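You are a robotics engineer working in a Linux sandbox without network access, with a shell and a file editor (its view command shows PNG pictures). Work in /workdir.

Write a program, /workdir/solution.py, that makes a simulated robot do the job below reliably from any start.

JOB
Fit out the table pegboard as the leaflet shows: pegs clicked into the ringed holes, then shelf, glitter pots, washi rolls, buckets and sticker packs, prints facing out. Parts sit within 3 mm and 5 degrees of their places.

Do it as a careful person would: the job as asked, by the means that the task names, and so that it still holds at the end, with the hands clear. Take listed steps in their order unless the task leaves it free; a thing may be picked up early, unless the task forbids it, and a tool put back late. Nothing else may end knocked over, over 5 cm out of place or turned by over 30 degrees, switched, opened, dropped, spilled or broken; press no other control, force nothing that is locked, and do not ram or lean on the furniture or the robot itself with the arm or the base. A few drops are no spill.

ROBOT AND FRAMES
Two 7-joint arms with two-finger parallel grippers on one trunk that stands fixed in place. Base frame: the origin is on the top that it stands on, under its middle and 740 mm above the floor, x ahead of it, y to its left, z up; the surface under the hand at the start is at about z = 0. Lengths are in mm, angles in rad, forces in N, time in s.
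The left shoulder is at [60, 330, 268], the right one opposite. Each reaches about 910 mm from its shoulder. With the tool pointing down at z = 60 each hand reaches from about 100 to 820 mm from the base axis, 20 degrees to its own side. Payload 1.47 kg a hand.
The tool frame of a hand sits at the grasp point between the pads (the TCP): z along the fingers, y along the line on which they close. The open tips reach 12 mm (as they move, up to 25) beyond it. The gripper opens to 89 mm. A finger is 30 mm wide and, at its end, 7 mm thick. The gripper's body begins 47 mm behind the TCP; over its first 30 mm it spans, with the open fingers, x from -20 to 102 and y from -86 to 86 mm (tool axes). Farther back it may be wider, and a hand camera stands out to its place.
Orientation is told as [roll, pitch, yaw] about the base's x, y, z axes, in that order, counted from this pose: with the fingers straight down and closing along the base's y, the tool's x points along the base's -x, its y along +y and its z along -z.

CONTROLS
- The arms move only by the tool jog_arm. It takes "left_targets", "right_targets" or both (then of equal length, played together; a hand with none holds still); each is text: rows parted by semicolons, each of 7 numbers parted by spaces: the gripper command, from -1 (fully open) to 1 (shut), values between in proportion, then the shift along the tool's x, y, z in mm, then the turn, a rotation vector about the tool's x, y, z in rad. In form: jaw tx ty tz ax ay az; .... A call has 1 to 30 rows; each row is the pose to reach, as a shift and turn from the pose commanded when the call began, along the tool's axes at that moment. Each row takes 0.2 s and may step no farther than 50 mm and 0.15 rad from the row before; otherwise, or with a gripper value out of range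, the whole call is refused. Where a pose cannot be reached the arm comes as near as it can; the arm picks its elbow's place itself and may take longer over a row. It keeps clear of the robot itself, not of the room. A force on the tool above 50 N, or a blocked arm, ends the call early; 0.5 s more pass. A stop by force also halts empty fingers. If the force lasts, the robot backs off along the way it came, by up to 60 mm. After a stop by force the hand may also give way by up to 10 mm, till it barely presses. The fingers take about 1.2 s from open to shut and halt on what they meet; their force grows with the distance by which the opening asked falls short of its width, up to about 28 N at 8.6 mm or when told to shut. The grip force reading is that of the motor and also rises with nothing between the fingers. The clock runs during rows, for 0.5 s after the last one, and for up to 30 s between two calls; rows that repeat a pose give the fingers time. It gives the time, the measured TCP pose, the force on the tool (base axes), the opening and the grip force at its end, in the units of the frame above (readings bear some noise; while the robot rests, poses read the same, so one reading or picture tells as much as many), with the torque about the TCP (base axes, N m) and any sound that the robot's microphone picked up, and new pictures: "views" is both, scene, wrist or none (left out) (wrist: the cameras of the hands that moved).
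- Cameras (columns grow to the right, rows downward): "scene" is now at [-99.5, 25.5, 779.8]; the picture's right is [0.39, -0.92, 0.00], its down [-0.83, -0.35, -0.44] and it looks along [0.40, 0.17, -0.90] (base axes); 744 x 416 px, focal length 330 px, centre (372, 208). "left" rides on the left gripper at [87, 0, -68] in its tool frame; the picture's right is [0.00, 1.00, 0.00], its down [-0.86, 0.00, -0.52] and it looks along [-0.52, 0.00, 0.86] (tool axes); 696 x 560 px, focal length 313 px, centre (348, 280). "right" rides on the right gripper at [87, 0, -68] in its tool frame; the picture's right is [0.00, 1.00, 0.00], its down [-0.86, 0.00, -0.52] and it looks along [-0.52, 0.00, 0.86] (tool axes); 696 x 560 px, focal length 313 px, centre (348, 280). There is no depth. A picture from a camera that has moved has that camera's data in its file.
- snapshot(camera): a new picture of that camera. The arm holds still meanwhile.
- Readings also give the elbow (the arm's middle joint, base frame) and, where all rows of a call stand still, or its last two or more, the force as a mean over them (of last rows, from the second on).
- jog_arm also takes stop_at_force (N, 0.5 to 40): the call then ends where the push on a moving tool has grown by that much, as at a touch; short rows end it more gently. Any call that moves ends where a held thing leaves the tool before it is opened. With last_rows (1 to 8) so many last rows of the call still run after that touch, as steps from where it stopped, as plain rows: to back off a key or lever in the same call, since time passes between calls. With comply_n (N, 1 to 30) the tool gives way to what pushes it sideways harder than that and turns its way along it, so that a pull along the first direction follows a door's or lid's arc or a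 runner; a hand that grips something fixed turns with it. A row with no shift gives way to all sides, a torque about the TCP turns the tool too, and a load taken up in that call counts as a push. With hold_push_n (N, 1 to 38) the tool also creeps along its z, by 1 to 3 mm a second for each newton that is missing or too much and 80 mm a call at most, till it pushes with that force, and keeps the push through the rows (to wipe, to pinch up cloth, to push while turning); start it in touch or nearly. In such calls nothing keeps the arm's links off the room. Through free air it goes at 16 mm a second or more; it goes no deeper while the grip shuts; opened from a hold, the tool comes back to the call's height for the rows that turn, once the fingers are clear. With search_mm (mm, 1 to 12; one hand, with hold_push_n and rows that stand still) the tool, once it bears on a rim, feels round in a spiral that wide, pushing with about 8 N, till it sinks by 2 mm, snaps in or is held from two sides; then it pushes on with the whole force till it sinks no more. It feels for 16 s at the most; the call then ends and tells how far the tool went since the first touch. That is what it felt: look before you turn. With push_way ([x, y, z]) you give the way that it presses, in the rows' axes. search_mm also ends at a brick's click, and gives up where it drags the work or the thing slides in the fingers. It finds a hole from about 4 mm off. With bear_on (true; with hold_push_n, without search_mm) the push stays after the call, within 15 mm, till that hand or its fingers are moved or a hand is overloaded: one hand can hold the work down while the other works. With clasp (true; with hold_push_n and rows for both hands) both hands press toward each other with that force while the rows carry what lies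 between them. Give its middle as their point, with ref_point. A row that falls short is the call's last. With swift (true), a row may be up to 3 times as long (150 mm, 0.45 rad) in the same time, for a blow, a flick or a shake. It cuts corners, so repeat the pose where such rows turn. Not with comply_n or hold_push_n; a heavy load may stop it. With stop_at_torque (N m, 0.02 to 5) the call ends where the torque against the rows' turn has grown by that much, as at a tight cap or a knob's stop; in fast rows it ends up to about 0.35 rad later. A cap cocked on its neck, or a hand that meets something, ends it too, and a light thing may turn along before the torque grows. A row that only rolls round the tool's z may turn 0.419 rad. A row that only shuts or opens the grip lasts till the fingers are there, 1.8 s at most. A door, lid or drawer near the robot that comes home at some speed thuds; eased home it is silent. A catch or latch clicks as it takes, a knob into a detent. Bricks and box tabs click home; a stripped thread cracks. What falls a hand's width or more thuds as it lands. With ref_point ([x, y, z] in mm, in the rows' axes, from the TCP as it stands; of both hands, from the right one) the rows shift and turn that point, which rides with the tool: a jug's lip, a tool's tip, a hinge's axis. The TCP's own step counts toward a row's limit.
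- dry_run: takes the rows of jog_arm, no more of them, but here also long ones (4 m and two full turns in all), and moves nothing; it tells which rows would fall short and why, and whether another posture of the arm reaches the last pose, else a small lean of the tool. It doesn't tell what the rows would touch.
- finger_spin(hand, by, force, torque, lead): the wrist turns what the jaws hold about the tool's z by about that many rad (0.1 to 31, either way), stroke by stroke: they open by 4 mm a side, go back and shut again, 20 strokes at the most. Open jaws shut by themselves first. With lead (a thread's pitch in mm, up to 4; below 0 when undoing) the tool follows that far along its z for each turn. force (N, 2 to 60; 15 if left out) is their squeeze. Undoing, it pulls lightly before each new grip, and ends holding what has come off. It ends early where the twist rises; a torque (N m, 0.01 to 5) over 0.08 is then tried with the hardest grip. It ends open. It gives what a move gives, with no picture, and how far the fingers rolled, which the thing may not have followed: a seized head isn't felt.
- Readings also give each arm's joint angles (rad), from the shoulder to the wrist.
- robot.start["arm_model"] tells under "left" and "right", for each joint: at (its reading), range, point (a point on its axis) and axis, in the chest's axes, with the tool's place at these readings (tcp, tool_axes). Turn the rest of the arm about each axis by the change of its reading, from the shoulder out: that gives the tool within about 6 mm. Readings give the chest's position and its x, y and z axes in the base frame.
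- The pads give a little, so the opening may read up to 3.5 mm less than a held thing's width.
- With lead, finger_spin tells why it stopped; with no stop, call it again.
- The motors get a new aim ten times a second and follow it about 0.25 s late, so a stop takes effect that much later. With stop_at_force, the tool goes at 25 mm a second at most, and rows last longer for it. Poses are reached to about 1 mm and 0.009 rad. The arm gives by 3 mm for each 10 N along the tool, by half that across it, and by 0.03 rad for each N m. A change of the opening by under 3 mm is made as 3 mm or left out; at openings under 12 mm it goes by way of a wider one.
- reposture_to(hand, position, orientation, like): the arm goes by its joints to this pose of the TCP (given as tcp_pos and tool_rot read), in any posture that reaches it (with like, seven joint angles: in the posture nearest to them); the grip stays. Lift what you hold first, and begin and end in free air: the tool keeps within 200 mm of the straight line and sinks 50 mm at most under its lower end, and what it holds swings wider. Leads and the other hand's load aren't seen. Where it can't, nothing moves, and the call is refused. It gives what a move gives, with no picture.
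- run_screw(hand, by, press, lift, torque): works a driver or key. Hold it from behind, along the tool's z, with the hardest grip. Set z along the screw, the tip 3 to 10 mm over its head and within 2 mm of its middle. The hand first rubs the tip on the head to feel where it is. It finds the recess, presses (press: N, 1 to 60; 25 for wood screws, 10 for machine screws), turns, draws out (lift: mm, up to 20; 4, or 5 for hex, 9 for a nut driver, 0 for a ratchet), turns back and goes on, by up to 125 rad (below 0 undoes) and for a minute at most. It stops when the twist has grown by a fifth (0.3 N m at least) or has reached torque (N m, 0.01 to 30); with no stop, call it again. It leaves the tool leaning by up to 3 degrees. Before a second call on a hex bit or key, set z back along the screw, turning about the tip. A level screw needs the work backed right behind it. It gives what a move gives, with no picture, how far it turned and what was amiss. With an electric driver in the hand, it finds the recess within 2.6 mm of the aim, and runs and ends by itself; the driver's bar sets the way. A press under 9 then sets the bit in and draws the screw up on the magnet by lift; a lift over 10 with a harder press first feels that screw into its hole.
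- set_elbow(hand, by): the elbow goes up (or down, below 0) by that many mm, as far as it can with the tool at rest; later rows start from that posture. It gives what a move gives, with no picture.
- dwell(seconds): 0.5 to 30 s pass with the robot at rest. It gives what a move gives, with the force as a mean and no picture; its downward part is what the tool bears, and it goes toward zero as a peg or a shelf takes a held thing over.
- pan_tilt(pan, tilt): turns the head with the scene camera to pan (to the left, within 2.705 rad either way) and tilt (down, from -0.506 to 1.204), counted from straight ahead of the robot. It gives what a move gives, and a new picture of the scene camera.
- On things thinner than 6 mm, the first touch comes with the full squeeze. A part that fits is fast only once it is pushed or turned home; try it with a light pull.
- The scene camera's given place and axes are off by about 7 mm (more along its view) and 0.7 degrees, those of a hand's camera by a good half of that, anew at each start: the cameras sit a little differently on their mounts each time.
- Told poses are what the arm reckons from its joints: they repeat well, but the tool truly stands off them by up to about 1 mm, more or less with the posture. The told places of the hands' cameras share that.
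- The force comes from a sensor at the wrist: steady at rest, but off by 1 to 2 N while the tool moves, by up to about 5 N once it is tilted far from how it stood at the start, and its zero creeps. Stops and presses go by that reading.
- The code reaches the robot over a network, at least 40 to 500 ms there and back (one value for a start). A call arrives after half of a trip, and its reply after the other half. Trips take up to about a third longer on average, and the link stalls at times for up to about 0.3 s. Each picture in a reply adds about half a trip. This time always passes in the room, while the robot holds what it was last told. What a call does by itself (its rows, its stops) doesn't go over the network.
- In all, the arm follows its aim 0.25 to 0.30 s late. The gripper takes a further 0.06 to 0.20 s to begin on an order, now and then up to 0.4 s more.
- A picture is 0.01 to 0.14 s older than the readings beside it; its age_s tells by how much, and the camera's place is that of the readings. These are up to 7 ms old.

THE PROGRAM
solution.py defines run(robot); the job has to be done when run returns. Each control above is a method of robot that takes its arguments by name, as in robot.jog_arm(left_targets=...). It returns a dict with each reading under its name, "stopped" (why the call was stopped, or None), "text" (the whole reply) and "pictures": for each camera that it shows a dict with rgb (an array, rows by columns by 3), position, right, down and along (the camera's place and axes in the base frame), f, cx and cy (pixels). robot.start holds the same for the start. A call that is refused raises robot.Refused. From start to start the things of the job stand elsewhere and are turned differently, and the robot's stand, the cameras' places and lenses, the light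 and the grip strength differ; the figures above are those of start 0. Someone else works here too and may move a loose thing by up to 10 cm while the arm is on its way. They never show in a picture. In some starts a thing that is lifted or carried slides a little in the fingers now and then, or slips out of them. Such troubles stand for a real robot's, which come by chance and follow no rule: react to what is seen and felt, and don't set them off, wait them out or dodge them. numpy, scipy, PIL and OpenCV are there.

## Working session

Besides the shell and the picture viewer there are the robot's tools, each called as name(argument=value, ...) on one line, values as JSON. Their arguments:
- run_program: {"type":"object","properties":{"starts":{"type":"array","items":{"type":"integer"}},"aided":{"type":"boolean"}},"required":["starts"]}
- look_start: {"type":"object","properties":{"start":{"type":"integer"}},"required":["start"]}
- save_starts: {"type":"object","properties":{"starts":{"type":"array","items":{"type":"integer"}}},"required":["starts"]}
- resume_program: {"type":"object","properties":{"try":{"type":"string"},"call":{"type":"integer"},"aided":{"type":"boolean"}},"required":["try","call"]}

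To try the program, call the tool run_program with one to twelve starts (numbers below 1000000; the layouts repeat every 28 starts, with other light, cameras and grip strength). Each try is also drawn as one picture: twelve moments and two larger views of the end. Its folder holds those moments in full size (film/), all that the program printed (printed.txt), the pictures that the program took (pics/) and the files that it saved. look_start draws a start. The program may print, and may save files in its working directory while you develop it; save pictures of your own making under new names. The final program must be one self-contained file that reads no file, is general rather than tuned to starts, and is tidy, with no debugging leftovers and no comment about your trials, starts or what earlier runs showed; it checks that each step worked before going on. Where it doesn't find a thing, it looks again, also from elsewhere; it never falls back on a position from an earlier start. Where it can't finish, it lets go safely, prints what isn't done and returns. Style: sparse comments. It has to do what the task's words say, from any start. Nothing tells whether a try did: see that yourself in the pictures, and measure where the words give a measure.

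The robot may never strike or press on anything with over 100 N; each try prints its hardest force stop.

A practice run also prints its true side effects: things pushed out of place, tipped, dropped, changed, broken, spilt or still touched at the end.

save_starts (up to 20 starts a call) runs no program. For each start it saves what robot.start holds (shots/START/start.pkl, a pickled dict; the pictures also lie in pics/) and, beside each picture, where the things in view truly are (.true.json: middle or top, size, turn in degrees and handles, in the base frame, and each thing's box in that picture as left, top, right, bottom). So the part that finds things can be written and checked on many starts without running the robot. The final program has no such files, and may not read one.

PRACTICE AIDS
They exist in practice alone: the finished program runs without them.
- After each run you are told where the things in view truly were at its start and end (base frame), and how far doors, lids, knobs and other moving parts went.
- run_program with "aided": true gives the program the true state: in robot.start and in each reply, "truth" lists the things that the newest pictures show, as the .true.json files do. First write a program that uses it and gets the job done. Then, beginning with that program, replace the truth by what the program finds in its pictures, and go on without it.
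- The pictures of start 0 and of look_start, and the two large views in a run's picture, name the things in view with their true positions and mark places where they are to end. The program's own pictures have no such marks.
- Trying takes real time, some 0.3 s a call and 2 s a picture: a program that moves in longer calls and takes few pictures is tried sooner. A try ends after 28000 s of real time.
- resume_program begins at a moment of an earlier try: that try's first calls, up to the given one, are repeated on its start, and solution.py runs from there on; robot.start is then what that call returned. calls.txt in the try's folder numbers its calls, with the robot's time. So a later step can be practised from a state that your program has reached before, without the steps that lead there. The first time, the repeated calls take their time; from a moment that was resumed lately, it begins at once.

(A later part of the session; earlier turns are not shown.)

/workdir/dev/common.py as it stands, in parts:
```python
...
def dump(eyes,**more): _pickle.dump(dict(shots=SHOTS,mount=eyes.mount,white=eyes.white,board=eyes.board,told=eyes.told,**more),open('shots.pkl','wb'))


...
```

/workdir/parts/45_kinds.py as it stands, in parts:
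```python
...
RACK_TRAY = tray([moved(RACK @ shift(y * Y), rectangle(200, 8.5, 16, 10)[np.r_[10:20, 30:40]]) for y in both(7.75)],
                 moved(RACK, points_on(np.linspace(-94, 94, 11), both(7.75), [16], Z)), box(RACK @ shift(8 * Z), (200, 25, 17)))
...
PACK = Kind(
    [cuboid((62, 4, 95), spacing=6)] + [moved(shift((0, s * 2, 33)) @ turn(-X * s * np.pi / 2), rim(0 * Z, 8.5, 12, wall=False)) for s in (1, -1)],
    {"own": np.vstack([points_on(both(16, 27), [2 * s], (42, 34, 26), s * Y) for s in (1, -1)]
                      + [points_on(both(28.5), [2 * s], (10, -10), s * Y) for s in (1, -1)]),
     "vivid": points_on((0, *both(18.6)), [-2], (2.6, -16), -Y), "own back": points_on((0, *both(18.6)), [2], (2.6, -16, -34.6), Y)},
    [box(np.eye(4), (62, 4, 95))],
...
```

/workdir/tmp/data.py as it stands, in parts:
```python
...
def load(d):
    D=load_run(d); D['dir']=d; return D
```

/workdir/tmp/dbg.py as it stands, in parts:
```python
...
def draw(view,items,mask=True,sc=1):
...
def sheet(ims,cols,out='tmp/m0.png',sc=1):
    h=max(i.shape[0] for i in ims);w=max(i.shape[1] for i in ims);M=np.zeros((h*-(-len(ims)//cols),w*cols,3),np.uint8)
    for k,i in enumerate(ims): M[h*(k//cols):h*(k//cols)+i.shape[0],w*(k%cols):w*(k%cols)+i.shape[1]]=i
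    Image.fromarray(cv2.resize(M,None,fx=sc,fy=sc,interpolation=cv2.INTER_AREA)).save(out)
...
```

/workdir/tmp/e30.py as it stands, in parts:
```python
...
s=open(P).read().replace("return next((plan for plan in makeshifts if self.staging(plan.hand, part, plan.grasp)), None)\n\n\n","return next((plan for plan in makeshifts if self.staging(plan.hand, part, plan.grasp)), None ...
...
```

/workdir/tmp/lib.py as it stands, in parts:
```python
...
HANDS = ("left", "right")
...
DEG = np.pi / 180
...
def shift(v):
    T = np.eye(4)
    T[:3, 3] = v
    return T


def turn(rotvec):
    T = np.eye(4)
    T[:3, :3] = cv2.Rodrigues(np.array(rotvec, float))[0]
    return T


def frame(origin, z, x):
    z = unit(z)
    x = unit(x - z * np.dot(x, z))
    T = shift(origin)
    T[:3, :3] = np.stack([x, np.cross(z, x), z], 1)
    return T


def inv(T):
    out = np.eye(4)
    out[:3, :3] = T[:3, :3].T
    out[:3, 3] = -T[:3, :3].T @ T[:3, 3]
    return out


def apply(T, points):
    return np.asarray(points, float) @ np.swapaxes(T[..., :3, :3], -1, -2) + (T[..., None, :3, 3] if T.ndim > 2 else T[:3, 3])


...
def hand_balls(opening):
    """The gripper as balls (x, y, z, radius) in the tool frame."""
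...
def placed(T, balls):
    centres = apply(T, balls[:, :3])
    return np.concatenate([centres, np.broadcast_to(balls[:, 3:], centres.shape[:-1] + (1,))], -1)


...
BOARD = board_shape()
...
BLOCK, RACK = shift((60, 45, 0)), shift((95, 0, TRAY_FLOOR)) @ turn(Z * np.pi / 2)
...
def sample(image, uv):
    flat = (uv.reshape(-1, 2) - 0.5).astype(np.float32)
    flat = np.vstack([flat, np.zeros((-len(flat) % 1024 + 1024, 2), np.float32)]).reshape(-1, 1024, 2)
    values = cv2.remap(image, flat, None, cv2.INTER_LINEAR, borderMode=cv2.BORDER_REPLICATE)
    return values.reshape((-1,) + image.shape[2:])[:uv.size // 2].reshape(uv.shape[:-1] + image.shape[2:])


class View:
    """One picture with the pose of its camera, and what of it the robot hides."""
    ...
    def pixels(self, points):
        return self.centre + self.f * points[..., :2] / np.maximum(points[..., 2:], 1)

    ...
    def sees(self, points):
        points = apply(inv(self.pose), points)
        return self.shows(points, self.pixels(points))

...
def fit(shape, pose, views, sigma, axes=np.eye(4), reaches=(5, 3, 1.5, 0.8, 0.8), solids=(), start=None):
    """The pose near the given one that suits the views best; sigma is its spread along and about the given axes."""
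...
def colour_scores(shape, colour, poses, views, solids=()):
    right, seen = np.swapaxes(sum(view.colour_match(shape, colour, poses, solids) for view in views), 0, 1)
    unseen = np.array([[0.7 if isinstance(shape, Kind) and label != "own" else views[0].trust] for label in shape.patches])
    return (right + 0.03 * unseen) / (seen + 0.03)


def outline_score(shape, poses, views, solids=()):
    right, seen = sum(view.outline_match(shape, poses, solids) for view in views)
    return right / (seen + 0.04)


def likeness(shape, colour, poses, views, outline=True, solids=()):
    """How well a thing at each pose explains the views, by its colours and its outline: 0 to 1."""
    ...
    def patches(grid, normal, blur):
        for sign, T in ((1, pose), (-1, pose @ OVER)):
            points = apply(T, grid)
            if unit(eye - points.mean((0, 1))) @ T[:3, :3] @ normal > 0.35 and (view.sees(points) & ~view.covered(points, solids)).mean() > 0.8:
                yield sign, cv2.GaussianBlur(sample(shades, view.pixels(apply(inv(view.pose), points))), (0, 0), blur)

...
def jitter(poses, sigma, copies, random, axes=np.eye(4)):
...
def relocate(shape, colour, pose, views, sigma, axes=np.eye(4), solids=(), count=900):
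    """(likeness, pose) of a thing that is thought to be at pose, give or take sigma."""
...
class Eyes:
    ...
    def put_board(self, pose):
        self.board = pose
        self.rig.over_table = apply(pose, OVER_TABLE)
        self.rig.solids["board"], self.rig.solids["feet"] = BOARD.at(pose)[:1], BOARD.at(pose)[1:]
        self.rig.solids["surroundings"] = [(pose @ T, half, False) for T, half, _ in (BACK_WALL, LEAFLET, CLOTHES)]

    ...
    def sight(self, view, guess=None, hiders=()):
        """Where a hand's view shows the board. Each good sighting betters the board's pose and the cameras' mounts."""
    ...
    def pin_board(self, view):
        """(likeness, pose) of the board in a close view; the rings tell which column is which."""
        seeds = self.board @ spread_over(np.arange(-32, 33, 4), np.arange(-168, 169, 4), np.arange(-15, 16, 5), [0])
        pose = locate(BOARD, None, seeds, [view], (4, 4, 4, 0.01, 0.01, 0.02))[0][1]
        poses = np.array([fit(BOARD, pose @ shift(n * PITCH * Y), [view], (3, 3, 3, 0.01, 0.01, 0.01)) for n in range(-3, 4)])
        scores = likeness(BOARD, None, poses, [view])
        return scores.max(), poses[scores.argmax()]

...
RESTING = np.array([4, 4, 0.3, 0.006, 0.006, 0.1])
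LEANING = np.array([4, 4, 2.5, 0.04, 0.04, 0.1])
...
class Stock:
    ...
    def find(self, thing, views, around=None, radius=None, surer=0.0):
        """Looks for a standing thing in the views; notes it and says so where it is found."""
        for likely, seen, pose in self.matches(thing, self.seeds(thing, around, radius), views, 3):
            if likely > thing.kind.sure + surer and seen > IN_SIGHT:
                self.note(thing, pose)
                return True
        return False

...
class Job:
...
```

```bash
cd /workdir && cat parts/60_eyes.py; grep -n -A22 "^def pack" parts/45_kinds.py; grep -n "RACK" parts/45_kinds.py; cat tmp/dbg.py
```

```text
# ---------------------------------------------------------------- looking

SIGHT_TILT = turn(-X * 12 * DEG)
BOARD_SPREAD = np.array([8, 8, 4, 0.002, 0.002, 0.05])


def towards(azimuth, elevation):
    return heading(azimuth * DEG) * np.cos(elevation * DEG) + Z * np.sin(elevation * DEG)


class Eyes:
    """Takes pictures, and knows the board and how the hands' cameras truly sit."""

    def __init__(self, rig):
        self.rig = rig
        self.mount = dict.fromkeys(("scene", *HANDS), np.eye(4))
        self.white = dict.fromkeys(("scene", *HANDS))
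        self.told = {}
        for hand in HANDS:
            picture = rig.now["pictures"][hand]
            self.told[hand] = inv(rig.tool(hand)) @ frame(picture["position"], picture["along"], np.array(picture["right"], float))
        self.board, self.sightings = None, []

    def view(self, camera, picture=None):
        if picture is None:
            self.rig.come_to_rest()
            picture = self.rig.call("snapshot", camera=camera)["pictures"][camera]
        body = np.vstack([self.rig.body(hand, balls=hand_balls(self.rig.opening(hand))) for hand in HANDS])
        return View(picture, camera, self.mount[camera], self.white[camera], body)

    def aim(self, hand, target, eyes, costs=0.0, rolls=range(0, 360, 45), opening=None):
        """The easiest move that shows the target to the hand's camera from one of the given places."""
        paths, prices = [], []
        for eye, cost in zip(eyes, np.zeros(len(eyes)) + costs):
            upright = frame(eye, target - eye, np.cross(target - eye, Z + 0.01 * X))
            for roll in rolls:
                paths.append([upright @ turn(Z * roll * DEG) @ SIGHT_TILT @ inv(self.told[hand])])
                prices.append(cost)
        return self.rig.choose(hand, paths, hand_balls(opening or self.rig.opening(hand)), 25, costs=np.array(prices))

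    def look(self, move, opening=0):
        if move is None:
            raise Trouble("no place to look from")
        self.rig.travel(move.hand, move.first, move.path[0])
        if self.rig.opening(move.hand) < opening - 10:
            self.rig.jog(move.hand, opening=opening)
        return self.view(move.hand)

    def look_from(self, target, elevations, distance=340.0, azimuths=range(0, 360, 30), hands=None, unlike=()):
        """A picture of a spot by the hand that is nearer to it: unhindered, from a side unlike some views', best from the first elevation."""
        rig, options = self.rig, list(itertools.product(azimuths, elevations))
        ways = np.array([towards(*option) for option in options])
        spots = target + np.vstack([10 * Z, 10 * Z + 25 * ring_of(4)])
        hidden = cast(spots[:, None], ways, rig.room(("floors", "unknown")) + TRUNK + list(COLUMN.values()))
        costs = abs(elevations[0] - np.array(options)[:, 1]) / 20 + 6 * ((hidden > 0) & (hidden < distance)).mean(0)
        for view in unlike:
            costs += 25 * np.maximum(ways @ unit(view.pose[:3, 3] - target) - 0.75, 0)
        for hand in hands or sorted(HANDS, key=lambda h: norm(SHOULDER[h] - target) - 120 * rig.parked(OTHER[h])):
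            try:
                rig.make_way(hand)
                return self.look(self.aim(hand, target, target + ways * distance, costs, opening=FULL_OPEN), FULL_OPEN)
            except Trouble:
                continue
        return None

    def look_beside(self, hand):
        """A second picture from a short way to the side, for depth."""
        rig, tool = self.rig, self.rig.tool(hand)
        sides = sorted((1, -1), key=lambda s: s * tool[0, 1])
        for side, (aside, up) in itertools.product(sides, ((80, 0), (80, 35), (55, 0), (55, 50))):
            T = shift(up * Z) @ tool @ shift(side * aside * Y)
            if rig.hand_room(line([tool, T])[2:], rig.tool_balls(hand)).min() > 10 and rig.can_follow(hand, [T]):
                rig.jog(hand, [T])
                view = self.view(hand)
                rig.jog(hand, [tool])
                return view
        return None

    def look_across(self, hand, points, hiders):
        """A picture, by the other hand, of points that lie at this hand's fingers."""
        rig, target = self.rig, points.mean(0)
        ways = np.array([towards(a, e) for a in range(116, 245, 16) for e in (12, 26, 40, 54, 68)])
        rays = columns((points[:, None] + ways[:, None, None] * np.r_[8:60:7, 60:230:20][:, None]).reshape(-1, 3), 0)
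        rays = rays.reshape(len(ways), len(points), -1, 4)
        body = rig.body(hand, balls=hand_balls(rig.opening(hand)))
        hidden = np.array([np.minimum(ball_gap(some, body) - 3, clearance(some, hiders)) < 0 for some in rays]).mean(1)
        costs = 5 * hidden + 5 * np.maximum(0.65 - abs(ways @ rig.tool(hand)[:3, 1]), 0)
        nearness = ways @ unit(SHOULDER[OTHER[hand]] - target)
        for chosen in (costs < costs.min() + 3, (hidden < 0.6) & (nearness > np.median(nearness)), hidden < 0.6):
            options = list(itertools.product(np.flatnonzero(chosen), (230, 320, 430)))
            try:
                if options:
                    return self.look(self.aim(OTHER[hand], target, [target + ways[n] * d for n, d in options], [costs[n] + d / 120 for n, d in options]))
            except Trouble:
                continue
        return None

    def put_board(self, pose):
        self.board = pose
        self.rig.over_table = apply(pose, OVER_TABLE)
        self.rig.solids["board"], self.rig.solids["feet"] = BOARD.at(pose)[:1], BOARD.at(pose)[1:]
        self.rig.solids["surroundings"] = [(pose @ T, half, False) for T, half, _ in (BACK_WALL, LEAFLET, CLOTHES)]

    def find_board(self):
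        seeds = spread_over(np.arange(440, 700, 8), np.arange(-400, 600, 8), [LOWEST_ROW], np.array([-8, 0, 8]) * DEG)
        picture = self.rig.now["pictures"]["scene"]
        for pan in (0.0, 0.4, -0.4, None):
            likely, pose = locate(BOARD_AFAR, "yellow", seeds, [self.view("scene", picture)], BOARD_SPREAD)[0]
            if likely > 0.4:
                pose[2, 3] = LOWEST_ROW
                return self.put_board(pose)
            if pan is None:
                raise Trouble("the pegboard was not found")
            picture = self.rig.call("pan_tilt", pan=pan, tilt=1.0)["pictures"]["scene"]

    def sight(self, view, guess=None, hiders=()):
        """Where a hand's view shows the board. Each good sighting betters the board's pose and the cameras' mounts."""
        guess = self.board if guess is None else guess
        holes = apply(guess, HOLES)
        seen = view.sees(holes) & (unit(holes - view.pose[:3, 3]) @ guess[:3, 0] > 0.25) & ~view.covered(holes, hiders)
        if seen.sum() < 5:
            return None
        pose = fit(BOARD, guess, [view], (3, 3, 3, 0.01, 0.01, 0.01), guess, (3, 2, 1.2, 0.8, 0.8), hiders)
        if likeness(BOARD, None, pose[None], [view], True, hiders)[0] < 0.45:
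            return None
        in_camera = inv(view.pose) @ pose
        focus = np.average(HOLES[seen], 0, norm(holes[seen] - view.pose[:3, 3], axis=1) ** -4)
        self.sightings.append((view.camera, view.told, in_camera, focus))
        self.calibrate()
        view.pose = view.told @ self.mount[view.camera]
        return view.pose @ in_camera

    def anchor(self, view, hiders):
        """Sets a view right by the board that it shows; returns what takes true poses to those that its arm tells."""
        board = self.sight(view, hiders=hiders)
        error = np.eye(4) if board is None else board @ inv(self.board)
        view.pose = inv(error) @ view.pose
        return error

    def calibrate(self):
        start = shift((*self.board[:2, 3], LOWEST_ROW))
        sigma = np.r_[200, 200, 0.3, 0.0005, 0.0005, 0.1, np.tile([2.5, 2.5, 3.5, 0.005, 0.005, 0.005], 2)]

        def unpack(x):
            board, left, right = map(nudge, (x * sigma).reshape(3, 6))
            return start @ board, {"left": left, "right": right}

        def misses(x):
            board, mount = unpack(x)
            errors = np.array([inv(board) @ told @ mount[hand] @ in_camera for hand, told, in_camera, _ in self.sightings])
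            shifts = [apply(error, focus) - focus for error, (*_, focus) in zip(errors, self.sightings)]
            return np.r_[np.ravel(shifts) / 0.6, rotvec_of(errors).ravel() / 0.002, x]

        board, mount = unpack(least_squares(misses, np.zeros(18), loss="soft_l1", f_scale=2, x_scale="jac", ftol=1e-4).x)
        self.put_board(board)
        self.mount.update(mount)

    def pin_board(self, view):
        """(likeness, pose) of the board in a close view; the rings tell which column is which."""
        seeds = self.board @ spread_over(np.arange(-32, 33, 4), np.arange(-168, 169, 4), np.arange(-15, 16, 5), [0])
        pose = locate(BOARD, None, seeds, [view], (4, 4, 4, 0.01, 0.01, 0.02))[0][1]
        poses = np.array([fit(BOARD, pose @ shift(n * PITCH * Y), [view], (3, 3, 3, 0.01, 0.01, 0.01)) for n in range(-3, 4)])
        scores = likeness(BOARD, None, poses, [view])
        return scores.max(), poses[scores.argmax()]

    def study_board(self, hand):
        """Looks at the board from unlike poses, and takes white from its stripes."""
        target = apply(self.board, hole(3, 1.4))
        target[1] += np.clip(SHOULDER[hand][1] - target[1], -90, 90)
        shades, views = [], []
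        for azimuth, elevation, rolls in ((215, 25, (-70, -90)), (180, 40, (0, 180)), (145, 25, (70, 90)), (180, 25, (0, 45, -45)), (180, 55, (0, 180))):
            options = list(itertools.product((0, 15, -15, 30, -30, 50, -50), (0, 15, 30), (260, 330, 420)))
            eyes = [target + towards(azimuth + a, elevation + e) * d for a, e, d in options]
            costs = [abs(a) / 15 + e / 20 + (d - 260) / 100 for a, e, d in options]
            try:
                view = self.look(self.aim(hand, target, eyes, costs, rolls))
            except Trouble:
                continue
            likely, pose = self.pin_board(view)
            if gap(pose, self.board)[0] > PITCH / 2 and self.sightings:
                if len(self.sightings) > 1 or likely < 0.6:
                    continue
                self.sightings = []
            pose = self.sight(view, pose)
            if pose is not None:
                views.append(view.sketch())
                spots = apply(pose, BOARD.patches["white"][:, :3])
                shades.append(sample(view.rgb, view.pixels(apply(inv(view.pose), spots[view.sees(spots)]))))
            if len(shades) == 3:
                break
        if not shades:
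            raise Trouble(f"the {hand} camera does not see the pegboard")
        self.white[hand] = np.median(np.vstack(shades), 0)
        return views
86:BLOCK, RACK = shift((60, 45, 0)), shift((95, 0, TRAY_FLOOR)) @ turn(Z * np.pi / 2)
91:RACK_TRAY = tray([moved(RACK @ shift(y * Y), rectangle(200, 8.5, 16, 10)[np.r_[10:20, 30:40]]) for y in both(7.75)],
92:                 moved(RACK, points_on(np.linspace(-94, 94, 11), both(7.75), [16], Z)), box(RACK @ shift(8 * Z), (200, 25, 17)))
import os,sys,json,pickle,time; sys.path.insert(0,'.'); sys.path.insert(0,'tmp')
from lib import *
from PIL import Image
np.set_printoptions(suppress=True,precision=2,linewidth=170)
def body_of(now):
    class R: start=now
    r=Rig(R); return np.vstack([r.body(h) for h in HANDS])
def draw(view,items,mask=True,sc=1):
    im=cv2.resize(view.rgb.copy(),None,fx=sc,fy=sc,interpolation=cv2.INTER_CUBIC)
    if mask:
        m=cv2.resize((view.body_depth<9000).astype(np.uint8),None,fx=CELL*sc,fy=CELL*sc,interpolation=cv2.INTER_NEAREST)
        cv2.drawContours(im,cv2.findContours(m,cv2.RETR_LIST,cv2.CHAIN_APPROX_NONE)[0],-1,(0,160,255),1)
    for shape,T,*c in items:
        _,_,uv,n,seen=(v[0] for v in view.trace(shape,(inv(view.pose)@T)[None]))
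        for p in uv[seen]: cv2.circle(im,tuple(((p*sc-.5)*16).astype(int).tolist()),14,c[0] if c else (255,0,255),-1,cv2.LINE_AA,4)
    return im
def sheet(ims,cols,out='tmp/m0.png',sc=1):
    h=max(i.shape[0] for i in ims);w=max(i.shape[1] for i in ims);M=np.zeros((h*-(-len(ims)//cols),w*cols,3),np.uint8)
    for k,i in enumerate(ims): M[h*(k//cols):h*(k//cols)+i.shape[0],w*(k%cols):w*(k%cols)+i.shape[1]]=i
    Image.fromarray(cv2.resize(M,None,fx=sc,fy=sc,interpolation=cv2.INTER_AREA)).save(out)
def load_run(d):
    D=pickle.load(open(d+'/shots.pkl','rb'))
    import glob; fs=sorted(glob.glob(d+'/pics/*.png'),key=lambda f:(int(os.path.basename(f).split('_')[0]),f))[2:]
    def view(i):
        s=D['shots'][i];T=s['told']
        p=dict(position=T[:3,3],along=T[:3,2],right=T[:3,0],f=s['f'],cx=s['centre'][0],cy=s['centre'][1],rgb=cv2.imdecode(s['jpg'],1) if 'jpg' in s else np.array(Image.open(fs[i]).convert('RGB')))
        return View(p,s['camera'],D['mount'][s['camera']],D['white'][s['camera']],body_of(s['now']))
    D['view']=view;return D
def kind_of(t):
    n=t['name']
    k=PEG if 'peg' in n else POT if 'glitter' in n else ROLL if 'roll' in n else BUCKET if 'bucket' in n else PACK if 'pack' in n else SHELF
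    c={'beech':'wood','pot':'wood','star':'black','dot':'white'}.get(n.split()[0],n.split()[0])
    T=shift(np.array(t['centre'],float)-(0,0,.5 if k in(PEG,ROLL) else 0))@turn(Z*t['yaw']*DEG)
    if k is PACK: T=T@turn(-X*t['tilt']*DEG)
    return k,c,T
```

```bash
cd /workdir && sed -n 95,186p parts/45_kinds.py; cat > tmp/plain.py <<'EOF'
from dbg import *
import glob
class FakeRobot:
    def __init__(s,n):
        s.start=pickle.load(open(f'shots/{n%28}/start.pkl','rb'))
def load_plain(d,yc,face):
    n=int(d.split('start')[1]); job=Job(FakeRobot(n)); eyes=job.eyes
    fs={int(os.path.basename(f).split('_')[0]):f for f in glob.glob(d+'/pics/*.png') if not os.path.basename(f).startswith('000')}
    def view(i,opening=89):
        f=fs[i]; cam=os.path.basename(f)[:-4].split('_')[1]; p=json.load(open(f[:-4]+'.json')); p['rgb']=np.array(Image.open(f).convert('RGB'))
        for k in ('position','along','right'): p[k]=np.array(p[k],float)
        tool=frame(p['position'],p['along'],p['right'])@inv(eyes.told[cam])
        v=View(p,cam,eyes.mount[cam],eyes.white[cam],placed(tool,hand_balls(opening))); v.n=i; return v
    eyes.put_board(shift((face,yc,100)))
    shades={h:[] for h in HANDS}; early=[]
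    for i in sorted(fs)[:10]:
        v=view(i)
        if v.pose[2,2]<-0.85 or len(shades[v.camera])==3: early.append(i); continue
        l,pose=eyes.pin_board(v); pose=eyes.sight(v,pose)
        if pose is not None:
            spots=apply(pose,BOARD.patches['white'][:,:3]); shades[v.camera].append(sample(v.rgb,v.pixels(apply(inv(v.pose),spots[v.sees(spots)]))))
    for h in HANDS: eyes.white[h]=np.median(np.vstack(shades[h]),0)
    return job,view,sorted(fs),early
EOF
cat > tmp/t1.py <<'EOF'
from plain import *
job,view,idx,early=load_plain('runs/036_start296',130,575)
st=job.stock; print(job.eyes.board[:3,3],job.eyes.white,early)
vs=[view(i) for i in early]
for t in st.trays: print(st.find(t,vs),t.pose[:3,3],np.arctan2(t.pose[1,0],t.pose[0,0])/DEG)
pack=st.parts[-1]
print(st.find(pack,vs),pack.pose)
vs=[view(i) for i in (898,901,904,907)]
old=st.rack_tray.pose; print(st.find(st.rack_tray,vs),st.rack_tray.pose[:3,3],np.arctan2(st.rack_tray.pose[1,0],st.rack_tray.pose[0,0])/DEG)
T=shift((440,-75,54))@turn(Z*-85*DEG)@turn(X*7*DEG)
l,T=relocate(PACK,'white',T,vs,LEANING); print(l,T)
ims=[]
for i in (888,891,898,901,904,907,914,924,932,936,941,944):
    v=view(i,20 if i in(888,891,932,936) else 89)
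    pts=apply(T,PACK.patches['own'][:,:3]); hsv=sample(v.hsv,v.pixels(apply(inv(v.pose),pts)))
    print(i,likeness(PACK,'white',T[None],[v]),outline_score(PACK,T[None],[v]),colour_scores(PACK,'white',T[None],[v]).ravel(),np.median(hsv,0))
    ims.append(draw(v,[(PACK,T),(RACK_TRAY,old,(0,255,0))]))
sheet(ims,4,sc=.62)
EOF
export OMP_NUM_THREADS=1; timeout 300 python tmp/t1.py
```

```text
    [rim(s * 42.3 * Z, 5.5, 14, s * Z) for s in (1, -1)],
    {"own": np.vstack([wall(h, 6, 6) for h in (-36, -18, 0, 18, 36)])},
    [drum(np.eye(4), 12, 85)], [tube(0 * Z, np.linspace(-38, 38, 12), 6)],
    grasps=[g for tilts, cost in (([25], 0), ([12, 35], 0.3), ([-15, -25], 1.0)) for g in grasps([22.5 * Z], tilts, 17, 12, 28, cost, [0])]
    + grasps([12 * Z], [-66], -1.5, 12, 28, 3, [0]) + grasps([12 * Z], [-78], 1.5, 12, 28, 3, [0]),
    pinches=pinches([z * Z for z in both(0, 18, 35)], (4, 0.5), 12, 20, 0, [0], ON_SIDE)
    + pinches([y * Y for y in both(0, 11, 15)], (3.5, -1), 85, 89, 2.5, [90], ON_SIDE, (0,)) + grasps([30 * Z], [0], 10, 12, 28, MAKESHIFT, [0]),
    twins=ROUND, rests=[], spacing=5, sure=0.63, falls=[ON_SIDE] * 9 + [UPRIGHT],
    stands=resting(6, ON_SIDE, 4, 180), entry=[(-52, 0, 0)], lift=95)
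PRESSES = [g for tilt in (0, *both(12, 22)) for g in grasps([42.5 * Z], [tilt], 0, 0, 0, abs(tilt) / 15, [0])]

POT = Kind(
    [rim(s * 22 * Z, 15, 22, s * Z) for s in (1, -1)],
    {"own": np.vstack([columns(s * 22 * Z + 9 * ring_of(5), s * Z) for s in (1, -1)] + [wall(h, 15, 8) for h in (-11, 11)]),
     "other": np.vstack([columns(36 * ring_of(8), s * Z) for s in (1, -1)])},
    [drum(np.eye(4), 30, 44)], [tube(0 * Z, np.linspace(-18, 18, 7), 15)],
    grasps=grasps([9 * Z], both(35), 10, 30, 43, 0, [0]) + grasps([9 * Z], both(22, 50), 10, 30, 43, 0.3, [0])
    + grasps([8 * Z], both(62), 6, 30, 43, 2, [0]),
    pinches=pinches([z * Z for z in both(0, 14)], (8, 1), 30, 40, axes=ON_SIDE)
    + pinches([14 * Z], (6, 0), 30, 40, 0, [0], UPRIGHT, (0,)) + pinches([-14 * Z], (6, 0), 30, 40, 1.5, [0], OVER, (0,))
    + pinches([y * Y for y in both(0, 12)], (6, -5), 44, 55, 0.5, both(90), ON_SIDE, (0,))
    + grasps([-8 * Z], both(62), 6, 30, 43, MAKESHIFT, [0], OVER) + grasps([-9 * Z], both(50), 10, 30, 43, MAKESHIFT, [0], OVER),
    twins=spins(24), rests=resting(22), stands=resting(22) + resting(22, OVER) + resting(15, ON_SIDE, 8), falls=[ON_SIDE, ON_SIDE, UPRIGHT],
    lean=shift(0.7 * Y), entry=[(-25, 0, 40), (0, 0, 12)], lift=60)
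POT_SEAM = np.array([[15 * heading(a * DEG) + z * Z for a in range(-50, 51, 2)] for z in np.arange(8.5, 14.1, 0.5)])
POT_END = np.array([[(x / 2, y / 2, 22) for x in range(-18, 19)] for y in range(-18, 19)])

ROLL = Kind(
    [rim(s * 7.5 * Z, r, n, s * Z, r > 20) for s in (1, -1) for r, n in ((22, 24), (16.8, 16), (14.5, 16))],
    {"own": np.vstack([columns(s * 7.5 * Z + 19.3 * ring_of(10), s * Z) for s in (1, -1)] + [wall(0, 22, 10)]),
     "core": np.vstack([columns(s * 7.5 * Z + 15.7 * ring_of(12), s * Z) for s in (1, -1)]),
     "other": np.vstack([columns(34 * ring_of(8), s * Z) for s in (1, -1)])},
    [drum(np.eye(4), 44, 15)], [tube(0 * Z, (-3, 3), 22)],
    grasps=[g for tilts, bite, cost in (([0], 4.5, 0), (both(12), 3, 0.1), (both(24), 0.5, 0.8), ([-55], 8, 3))
            for g in grasps([0 * Z], tilts, bite, 44, 56, cost, [0])] + grasps([7 * X, -7 * X], [0], 4.5, 44, 56, 0.8, [0]),
    pinches=pinches([0 * Z], (5, -2), 44, 53, 0, [0]) + pinches([0 * Z], (7,), 44, 54, 0, [0], ON_SIDE, both(0, 22, 42))
    + pinches([0 * Z], (-6,), 15, 27, 0.5, [90], ON_SIDE, (0,)),
    twins=ROUND, rests=resting(7.5), spacing=3.5, falls=[ON_SIDE, UPRIGHT],
    entry=[(-54, 0, 8.5), (0, 0, 6)], lift=55)

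BUCKET = Kind(
    [rim(10 * Z, 25.9, 28, wall=False), rim(-48 * Z, 21.4, 16, -Z)],
    {"own": np.vstack([wall(h, r, 10) for h, r in ((-34, 22.5), (-21, 23.5), (5, 25.5))] + [columns(10 * Z + 25.4 * ring_of(10), Z)]),
     "dark": columns(10 * Z + 18 * ring_of(8), Z)},
    [drum(shift(-19 * Z), 51, 58), box(shift(29 * Z), (59, 5, 38))], [tube(0 * Z, np.linspace(-42, 2, 8), np.linspace(21.9, 25.3, 8)), handle(19)],
    grasps=[g for a in (0, *both(15, 30, 45, 67), 90) for t in both(*((45, 56, 68) if abs(a) < 50 else (68,)))
            for g in grasps([-(6 + 15 / np.sin(abs(t) * DEG)) * Z], [t], 11, 49.5, 70, abs(a) / 40 + abs(abs(t) - 56) / 40, [90 + a])],
    pinches=[g for a in range(0, 180, 20) for z, width in ((-8, 50), (-30, 46.5))
             for g in pinches([z * Z], (10,), width, 64, 0, (0, 180), turn(Z * a * DEG) @ ON_SIDE, (0, 25, 45, 60))]
    + [g for a in both(0, 18, 36) for s in (1, -1)
       for g in pinches([-19 * Z], (-11 - a * a / 260,), 58, 70, 1, axes=turn(Z * a * DEG) @ turn(X * s * np.pi / 2), tilts=(0,))]
    + pinches([0 * Z], (8,), 51, 64, tilts=(0, 22)),
    twins=spins(2), rests=resting(48), spacing=4, sure=0.55,
    stands=resting(48, yaws=6, period=180) + [T for a in (90, 40, 140) for T in resting(23.7, turn(Y * 86 * DEG) @ turn(Z * a * DEG), 6)],
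    falls=[turn(Y * a * DEG) @ turn(Z * b * DEG) for a in (0, 45, 85, 85) for b in range(0, 180, 30)],
    entry=[(-50, 0, 14), (0, 0, 12)], lift=60)
HANDLE = Shape([np.zeros((0, 12))], {}, tubes=[handle(41)])

PACK = Kind(
    [cuboid((62, 4, 95), spacing=6)] + [moved(shift((0, s * 2, 33)) @ turn(-X * s * np.pi / 2), rim(0 * Z, 8.5, 12, wall=False)) for s in (1, -1)],
    {"own": np.vstack([points_on(both(16, 27), [2 * s], (42, 34, 26), s * Y) for s in (1, -1)]
                      + [points_on(both(28.5), [2 * s], (10, -10), s * Y) for s in (1, -1)]),
     "vivid": points_on((0, *both(18.6)), [-2], (2.6, -16), -Y), "own back": points_on((0, *both(18.6)), [2], (2.6, -16, -34.6), Y)},
    [box(np.eye(4), (62, 4, 95))],
    grasps=[g for tilts, bite, cost in (([0], 7, 0), (both(12), 5, 0.3), (both(22), 3, 0.8))
            for g in grasps([(x, 0, 39.5) for x in both(27)], tilts, bite, 4, 16, cost)],
    pinches=[g for s in (1, -1) for g in pinches([z * Z for z in both(0, 20, 38)], (4.4, 1.3), 62, 72, 0, both(90), turn(X * s * np.pi / 2))]
    + [g for p, axes in (((20, 0, 0), ON_SIDE), ((-20, 0, 0), inv(ON_SIDE)), ((0, 0, -36), OVER))
       for g in grasps([p], both(0, 25), 6, 4, 16, MAKESHIFT, axes=axes)],
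    twins=spins(1), rests=[], sure=0.55, stands=[T for s in (1, -1) for T in resting(2, turn(X * s * np.pi / 2), 4)],
    falls=[turn(X * a * DEG) for a in both(90, 90, 90, 40)],
    lean=shift((0, -0.7, 41.5)) @ turn(X * 12.5 * DEG) @ shift(-41.5 * Z), entry=[(-58, 0, 2.5), (0, 0, 2.5)], lift=45)

SHELF = Kind(
    [cuboid((190, 54, 15), (0, 0, 4))] + [rim((x, 0, 11.5), 16, 20, wall=False) for x in (-60, 0, 60)]
    + [edge((x, -27, -11.5), (x, 27, -11.5), -Z, -Z, 6) for x in both(81, 88)],
    {"own": np.vstack([points_on(both(30, 86), (-19, 0, 19), [11.5], Z), points_on((-60, 0, 60), both(22), [11.5], Z),
                       points_on(both(0, 30, 60), (-19, 0, 19), [-3.5], -Z)] + [points_on(both(20, 55, 85), [27 * s], [4], s * Y) for s in (1, -1)]),
     "other": np.vstack([points_on(xs, ys, [4], s * Z) for xs, ys in ((both(0, 70), both(44)), (both(112), both(12))) for s in (1, -1)])},
    [box(shift(4 * Z), (190, 54, 15))] + [box(shift((x, 0, -7.5)), (10, 54, 8)) for x in both(83)],
    grasps=grasps([(x, 0, 4) for x in both(42)], [0, *both(18, 34)], 4.5, 54, 70)
    + grasps([(x, 0, 4) for x in both(42)], [0, *both(12)], 3, 54, 70, 2, axes=OVER)
    + [g._replace(cost=abs(t) / 50 + abs(x) / 60) for x in (0, *both(30)) for t in (0, *both(18, 36, 52))
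       for g in grasps([(x, 16, 4)], [t], 11, 15, 34, axes=turn(-X * np.pi / 2))]
    + grasps([(x, 16, 4) for x in both(30)], both(0, 12), 3, 15, 30, 3, axes=turn(-X * np.pi / 2)),
    pinches=[g for axes in (UPRIGHT, OVER) for g in pinches([(x, 0, 4) for x in both(0, 30, 60, 85)], (5, -2), 54, 65, 0, [0], axes, (0, 22, 42))],
    twins=spins(2), rests=resting(11.5, yaws=18, period=180), spacing=10, sure=0.67,
    stands=resting(11.5, yaws=6, period=180) + resting(11.5, OVER, 4, 180) + resting(27, turn(X * np.pi / 2), 4, 180),
    falls=[UPRIGHT, UPRIGHT, OVER, turn(X * np.pi / 2)],
    lean=shift(0.5 * Y), entry=[(-60, 0, 18), (0, 0, 12)], lift=60)


[576.35 129.64  99.95] {'scene': None, 'left': array([146., 135., 122.]), 'right': array([129., 123., 110.])} [24, 28, 53, 58]
True [344.25 429.22  -0.13] -5.391193788588482
True [ 348.23 -128.52    0.43] -0.46474081564519953
True [[  0.04   0.99   0.1  452.29]
 [ -1.     0.04  -0.   -73.92]
 [ -0.01  -0.1    0.99  54.23]
 [  0.     0.     0.     1.  ]]
True [335.74 418.01  -0.11] 85.17234158109801
0.3449768987243239 [[  0.1    0.98  -0.2  438.54]
 [ -0.99   0.09  -0.05 -74.06]
 [ -0.03   0.2    0.98  52.38]
 [  0.     0.     0.     1.  ]]
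888 [0.2] [0.23] [0.38 0.7  0.02] [117.14   0.2    0.51]
891 [0.44] [0.36] [0.33 0.7  0.7 ] [34.04  0.44  0.58]
898 [0.35] [0.21] [0.47 0.7  0.61] [216.89   0.1    0.36]
901 [0.39] [0.28] [0.33 0.7  0.7 ] [46.53  0.19  0.62]
904 [0.21] [0.29] [0.14 0.7  0.03] [31.59  0.38  0.48]
907 [0.51] [0.48] [0.33 0.7  0.7 ] [33.33  0.47  0.64]
914 [0.36] [0.24] [0.33 0.7  0.7 ] [45.15  0.29  0.81]
924 [0.21] [0.25] [0.38 0.7  0.02] [37.71  0.26  0.58]
932 [0.32] [0.32] [0.54 0.7  0.09] [32.53  0.21  0.65]
936 [0.41] [0.31] [0.33 0.7  0.7 ] [60.55  0.12  0.46]
941 [0.39] [0.28] [0.33 0.7  0.7 ] [220.18   0.11   0.32]
944 [0.51] [0.48] [0.33 0.7  0.7 ] [31.56  0.48  0.48]
```

View /workdir/tmp/m0.png

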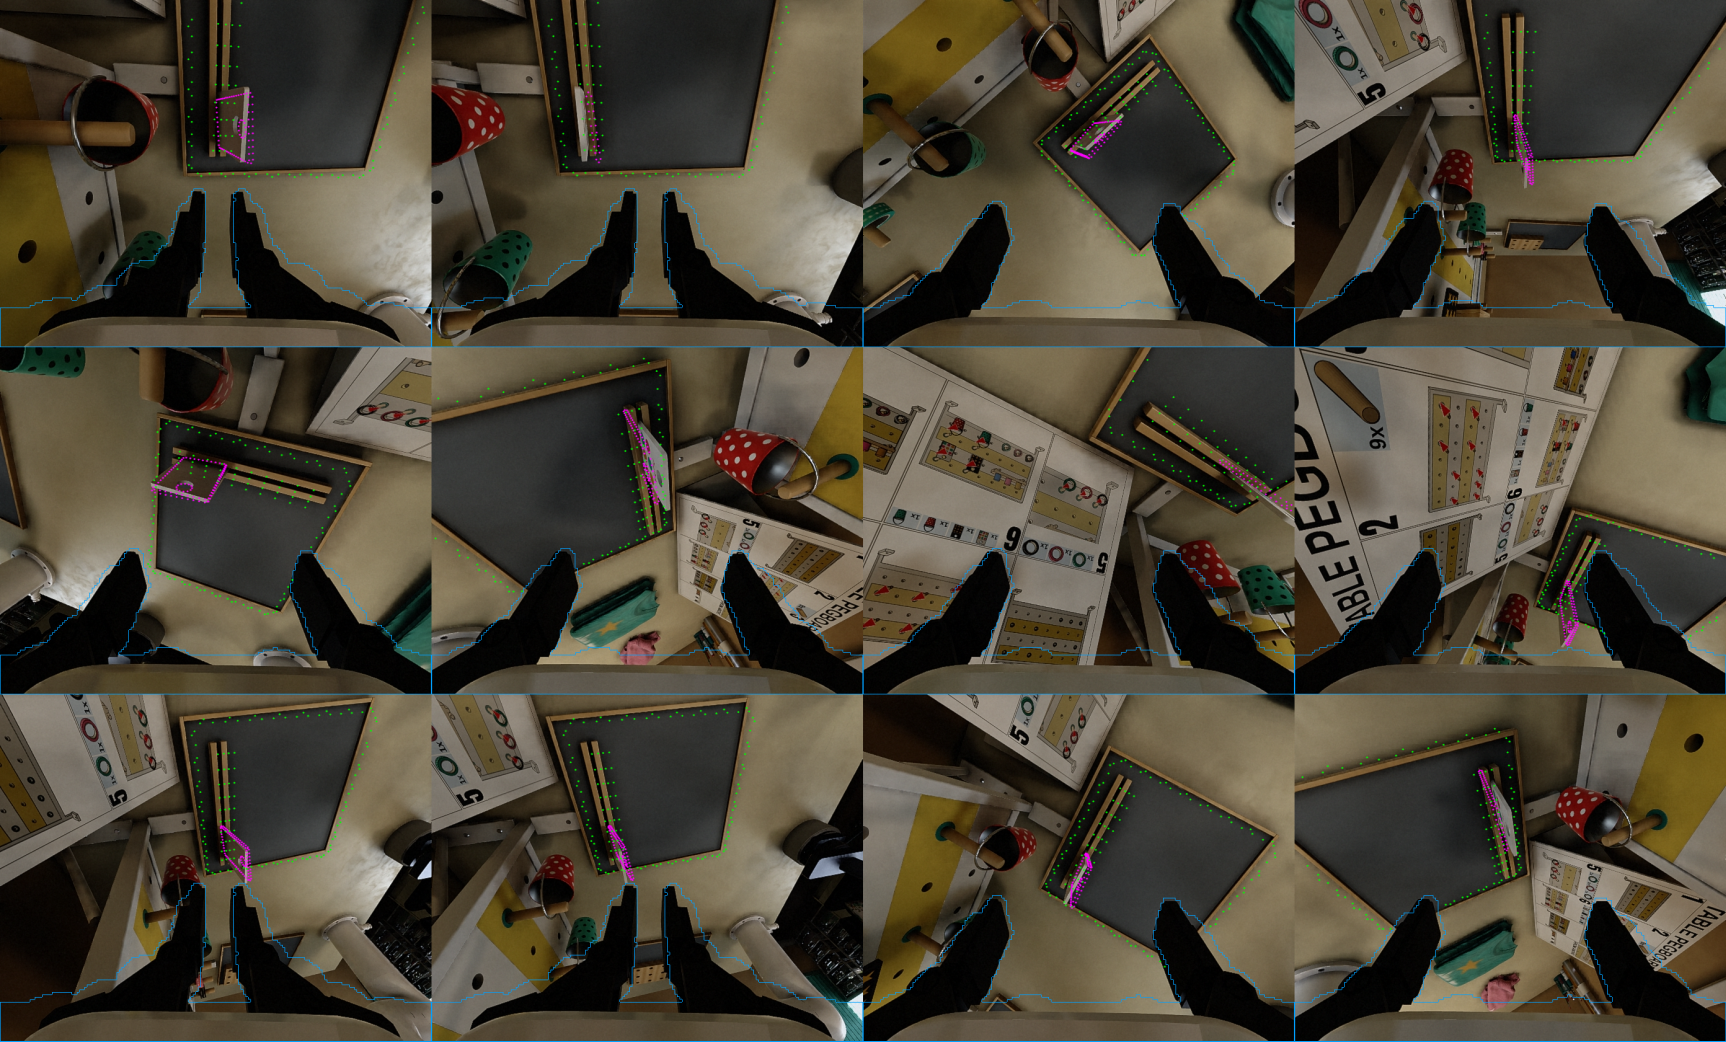

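```bash
cd /workdir && cat > tmp/t2.py <<'EOF'
from plain import *
job,view,idx,early=load_plain('runs/036_start296',130,575)
st=job.stock
vs=[view(i) for i in early]
for t in st.trays: st.find(t,vs)
pack=st.parts[-1]; st.find(pack,vs); was=pack.pose
vs=[view(i) for i in (898,901,904,907)]+[view(i,20) for i in (888,891)]
l,tr=relocate(RACK_TRAY,'wood',st.rack_tray.pose,vs,RESTING*2); print(l,tr[:3,3],np.arctan2(tr[1,0],tr[0,0])/DEG)
T=shift((440,-75,54))@turn(Z*-86*DEG)@turn(X*7*DEG)
S=jitter(T[None],np.array([2,2,1,.03,.03,.03]),4000,np.random.default_rng(0)); sc=outline_score(PACK,S,vs); T=fit(PACK,S[sc.argmax()],vs,(1,1,1,.01,.01,.01),reaches=(1.5,1,.8))
print(T, inv(tr@RACK)@T)
ims=[]
for i in (888,891,898,901,904,907,914,924,932,936,941,944):
    v=view(i,20 if i in(888,891,932,936) else 89)
    pts=apply(T,PACK.patches['own back'][:,:3]); hsv=sample(v.hsv,v.pixels(apply(inv(v.pose),pts)))
    print(i,likeness(PACK,'white',T[None],[v]),outline_score(PACK,T[None],[v]),colour_scores(PACK,'white',T[None],[v]).ravel(),np.median(hsv,0))
    ims.append(draw(v,[(PACK,T),(RACK_TRAY,tr,(0,255,0))]))
pickle.dump((T,tr),open('tmp/p296.pkl','wb'))
# when did the tray move?
for i in idx:
    if 400<i<890:
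        v=view(i)
        if v.sees(apply(tr,RACK_TRAY.edges[:,:3])).mean()>.5:
            print(i,v.camera,outline_score(RACK_TRAY,np.array([st.rack_tray.pose,tr]),[v]),outline_score(PACK,np.array([was,T]),[v]))
EOF
export OMP_NUM_THREADS=1; timeout 300 python tmp/t2.py
```

```text
0.7702422396747209 [ 358.42 -135.14    0.38] 1.176673365604668
[[  0.01   0.99  -0.12 441.36]
 [ -1.     0.01  -0.04 -77.18]
 [ -0.04   0.12   0.99  54.23]
 [  0.     0.     0.     1.  ]] [[-1.   -0.01 -0.04 56.22]
 [ 0.01 -0.99  0.11 10.09]
 [-0.04  0.11  0.99 46.61]
 [ 0.    0.    0.    1.  ]]
888 [0.2] [0.45] [0.03 0.7  0.04] [27.67  0.38  0.47]
891 [0.48] [0.42] [0.33 0.7  0.7 ] [31.53  0.55  0.52]
898 [0.48] [0.42] [0.33 0.7  0.7 ] [25.65  0.35  0.5 ]
901 [0.52] [0.49] [0.33 0.7  0.7 ] [33.15  0.33  0.59]
904 [0.2] [0.51] [0.02 0.7  0.03] [32.89  0.36  0.38]
907 [0.48] [0.33] [0.72 0.7  0.7 ] [33.17  0.57  0.44]
914 [0.45] [0.37] [0.33 0.7  0.7 ] [32.82  0.47  0.59]
924 [0.24] [0.33] [0.18 0.7  0.04] [33.04  0.37  0.36]
932 [0.27] [0.41] [0.29 0.7  0.03] [28.25  0.36  0.43]
936 [0.55] [0.55] [0.33 0.7  0.7 ] [32.8   0.31  0.6 ]
941 [0.5] [0.46] [0.33 0.7  0.7 ] [29.76  0.23  0.63]
944 [0.47] [0.41] [0.33 0.7  0.7 ] [33.49  0.55  0.37]
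426 left [0.59 0.4 ] [0.62 0.22]
589 left [0.44 0.25] [0.4  0.24]
732 right [0.32 0.28] [0.53 0.23]
735 right [0.27 0.16] [0.54 0.17]
756 left [0.51 0.34] [0.39 0.25]
767 left [0.56 0.28] [0.28 0.24]
776 left [0.36 0.15] [0.42 0.13]
780 left [0.36 0.14] [0.64 0.26]
793 right [0.35 0.3 ] [0.55 0.27]
802 left [0.47 0.22] [0.28 0.11]
816 right [0.37 0.57] [0.62 0.36]
821 right [0.38 0.51] [0.6  0.36]
888 right [0.26 0.79] [0.34 0.45]
```

```bash
cd /workdir && ls runs/036_start299 runs/036_start299/film; grep -v -E "(jog_arm|dwell|snapshot|reposture_to)$" runs/036_start299/calls.txt | head; python - <<'EOF'
import glob,os,json,numpy as np
fs=sorted(glob.glob('runs/036_start299/pics/*.json'),key=lambda f:int(os.path.basename(f).split('_')[0]))[3:]
out=[]
for f in fs:
    j=json.load(open(f)); p=np.array(j['position']); a=np.array(j['along'])
    out.append(f"{os.path.basename(f)[:-5].replace('_left','L').replace('_right','R')}:{p.round().astype(int).tolist()}".replace(' ',''))
print(' '.join(out))
EOF
```

```text
runs/036_start299:
calls.txt
film
film.png
pics
printed.txt
solution.py

runs/036_start299/film:
00_0s.png
01_55s.png
02_142s.png
03_244s.png
04_385s.png
05_588s.png
06_804s.png
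07_1054s.png
08_1308s.png
09_1609s.png
10_1981s.png
11_2424s.png
006R:[346,164,307] 010R:[296,233,409] 015R:[311,239,307] 019R:[337,114,355] 023R:[127,131,355] 035L:[329,197,305] 041L:[324,330,366] 046L:[359,444,366] 051L:[327,631,355] 055L:[130,650,355] 062L:[446,608,171] 073L:[392,563,207] 076L:[392,563,207] 084R:[311,310,166] 104L:[156,626,145] 115L:[412,602,181] 131L:[142,712,145] 144L:[412,509,199] 160L:[318,481,144] 180L:[436,423,333] 183L:[279,634,262] 187L:[406,364,218] 190L:[412,197,179] 196L:[459,275,151] 200L:[431,200,151] 218L:[235,211,240] 220R:[379,-93,240] 251R:[318,287,214] 253R:[318,287,214] 256L:[350,515,218] 264R:[367,289,214] 267L:[345,480,216] 293L:[288,268,182] 299R:[369,276,354] 311L:[288,268,182] 318R:[408,314,382] 332L:[200,629,145] 346L:[440,675,359] 350L:[284,845,244] 353L:[438,692,244] 361L:[268,698,205] 365L:[218,787,172] 377L:[392,698,212] 387L:[349,773,172] 404L:[393,547,295] 416L:[236,673,145] 428L:[414,411,367] 441L:[241,678,145] 456L:[415,62,337] 467L:[459,680,212] 471L:[449,757,191] 490L:[322,168,230] 492L:[322,168,230] 501R:[177,-56,257] 514L:[144,-12,132] 517L:[88,44,132] 527L:[320,147,215] 529L:[320,147,215] 534R:[348,-29,216] 541L:[365,146,211] 546R:[398,-31,218] 560R:[313,215,246] 566L:[352,80,319] 583L:[254,774,111] 587L:[188,819,109] 596L:[364,290,101] 604R:[81,126,217] 616R:[233,368,196] 620R:[205,320,196] 634L:[340,59,420] 636R:[405,-42,240] 647L:[298,532,272] 653R:[374,421,456] 662L:[316,586,255] 665R:[431,422,439] 673L:[324,728,118] 677L:[253,689,118] 686L:[354,611,342] 692R:[388,425,462] 702L:[341,620,362] 705R:[412,425,423] 712L:[246,734,116] 716L:[168,713,117] 725L:[353,553,343] 731R:[387,366,463] 743L:[341,562,361] 746R:[315,412,374] 754L:[301,715,117] 758L:[224,693,117] 767L:[354,492,341] 771R:[390,303,462] 783L:[342,502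,365] 788R:[315,353,374] 797L:[52,139,194] 800L:[69,60,194] 812L:[318,571,63] 821R:[286,426,145] 830L:[309,585,79] 835R:[281,360,157] 853L:[206,180,201] 856L:[154,164,201] 868L:[319,481,89] 873R:[312,263,238] 882L:[310,508,89] 885R:[282,392,296] 907L:[236,186,125] 910L:[224,108,124] 936L:[390,564,129] 942R:[348,267,202] 951L:[380,592,129] 956R:[320,404,239] 975L:[260,-2,190] 979L:[289,-49,189] 991L:[417,323,238] 998R:[333,109,185] 1006L:[426,365,263] 1010R:[345,31,189] 1022R:[242,151,189] 1025R:[192,176,189] 1035R:[417,160,237] 1038L:[264,353,340] 1048R:[428,117,262] 1051L:[288,383,262] 1058L:[426,189,252] 1062L:[347,191,261] 1072L:[418,425,400] 1078R:[269,205,378] 1087L:[460,424,468] 1090R:[318,203,375] 1098L:[420,16,214] 1101L:[340,16,222] 1114L:[426,31,367] 1118R:[230,110,327] 1126L:[470,2,427] 1129R:[279,110,322] 1136L:[233,673,333] 1139L:[203,443,332] 1144L:[282,455,332] 1150L:[233,91,333]
```

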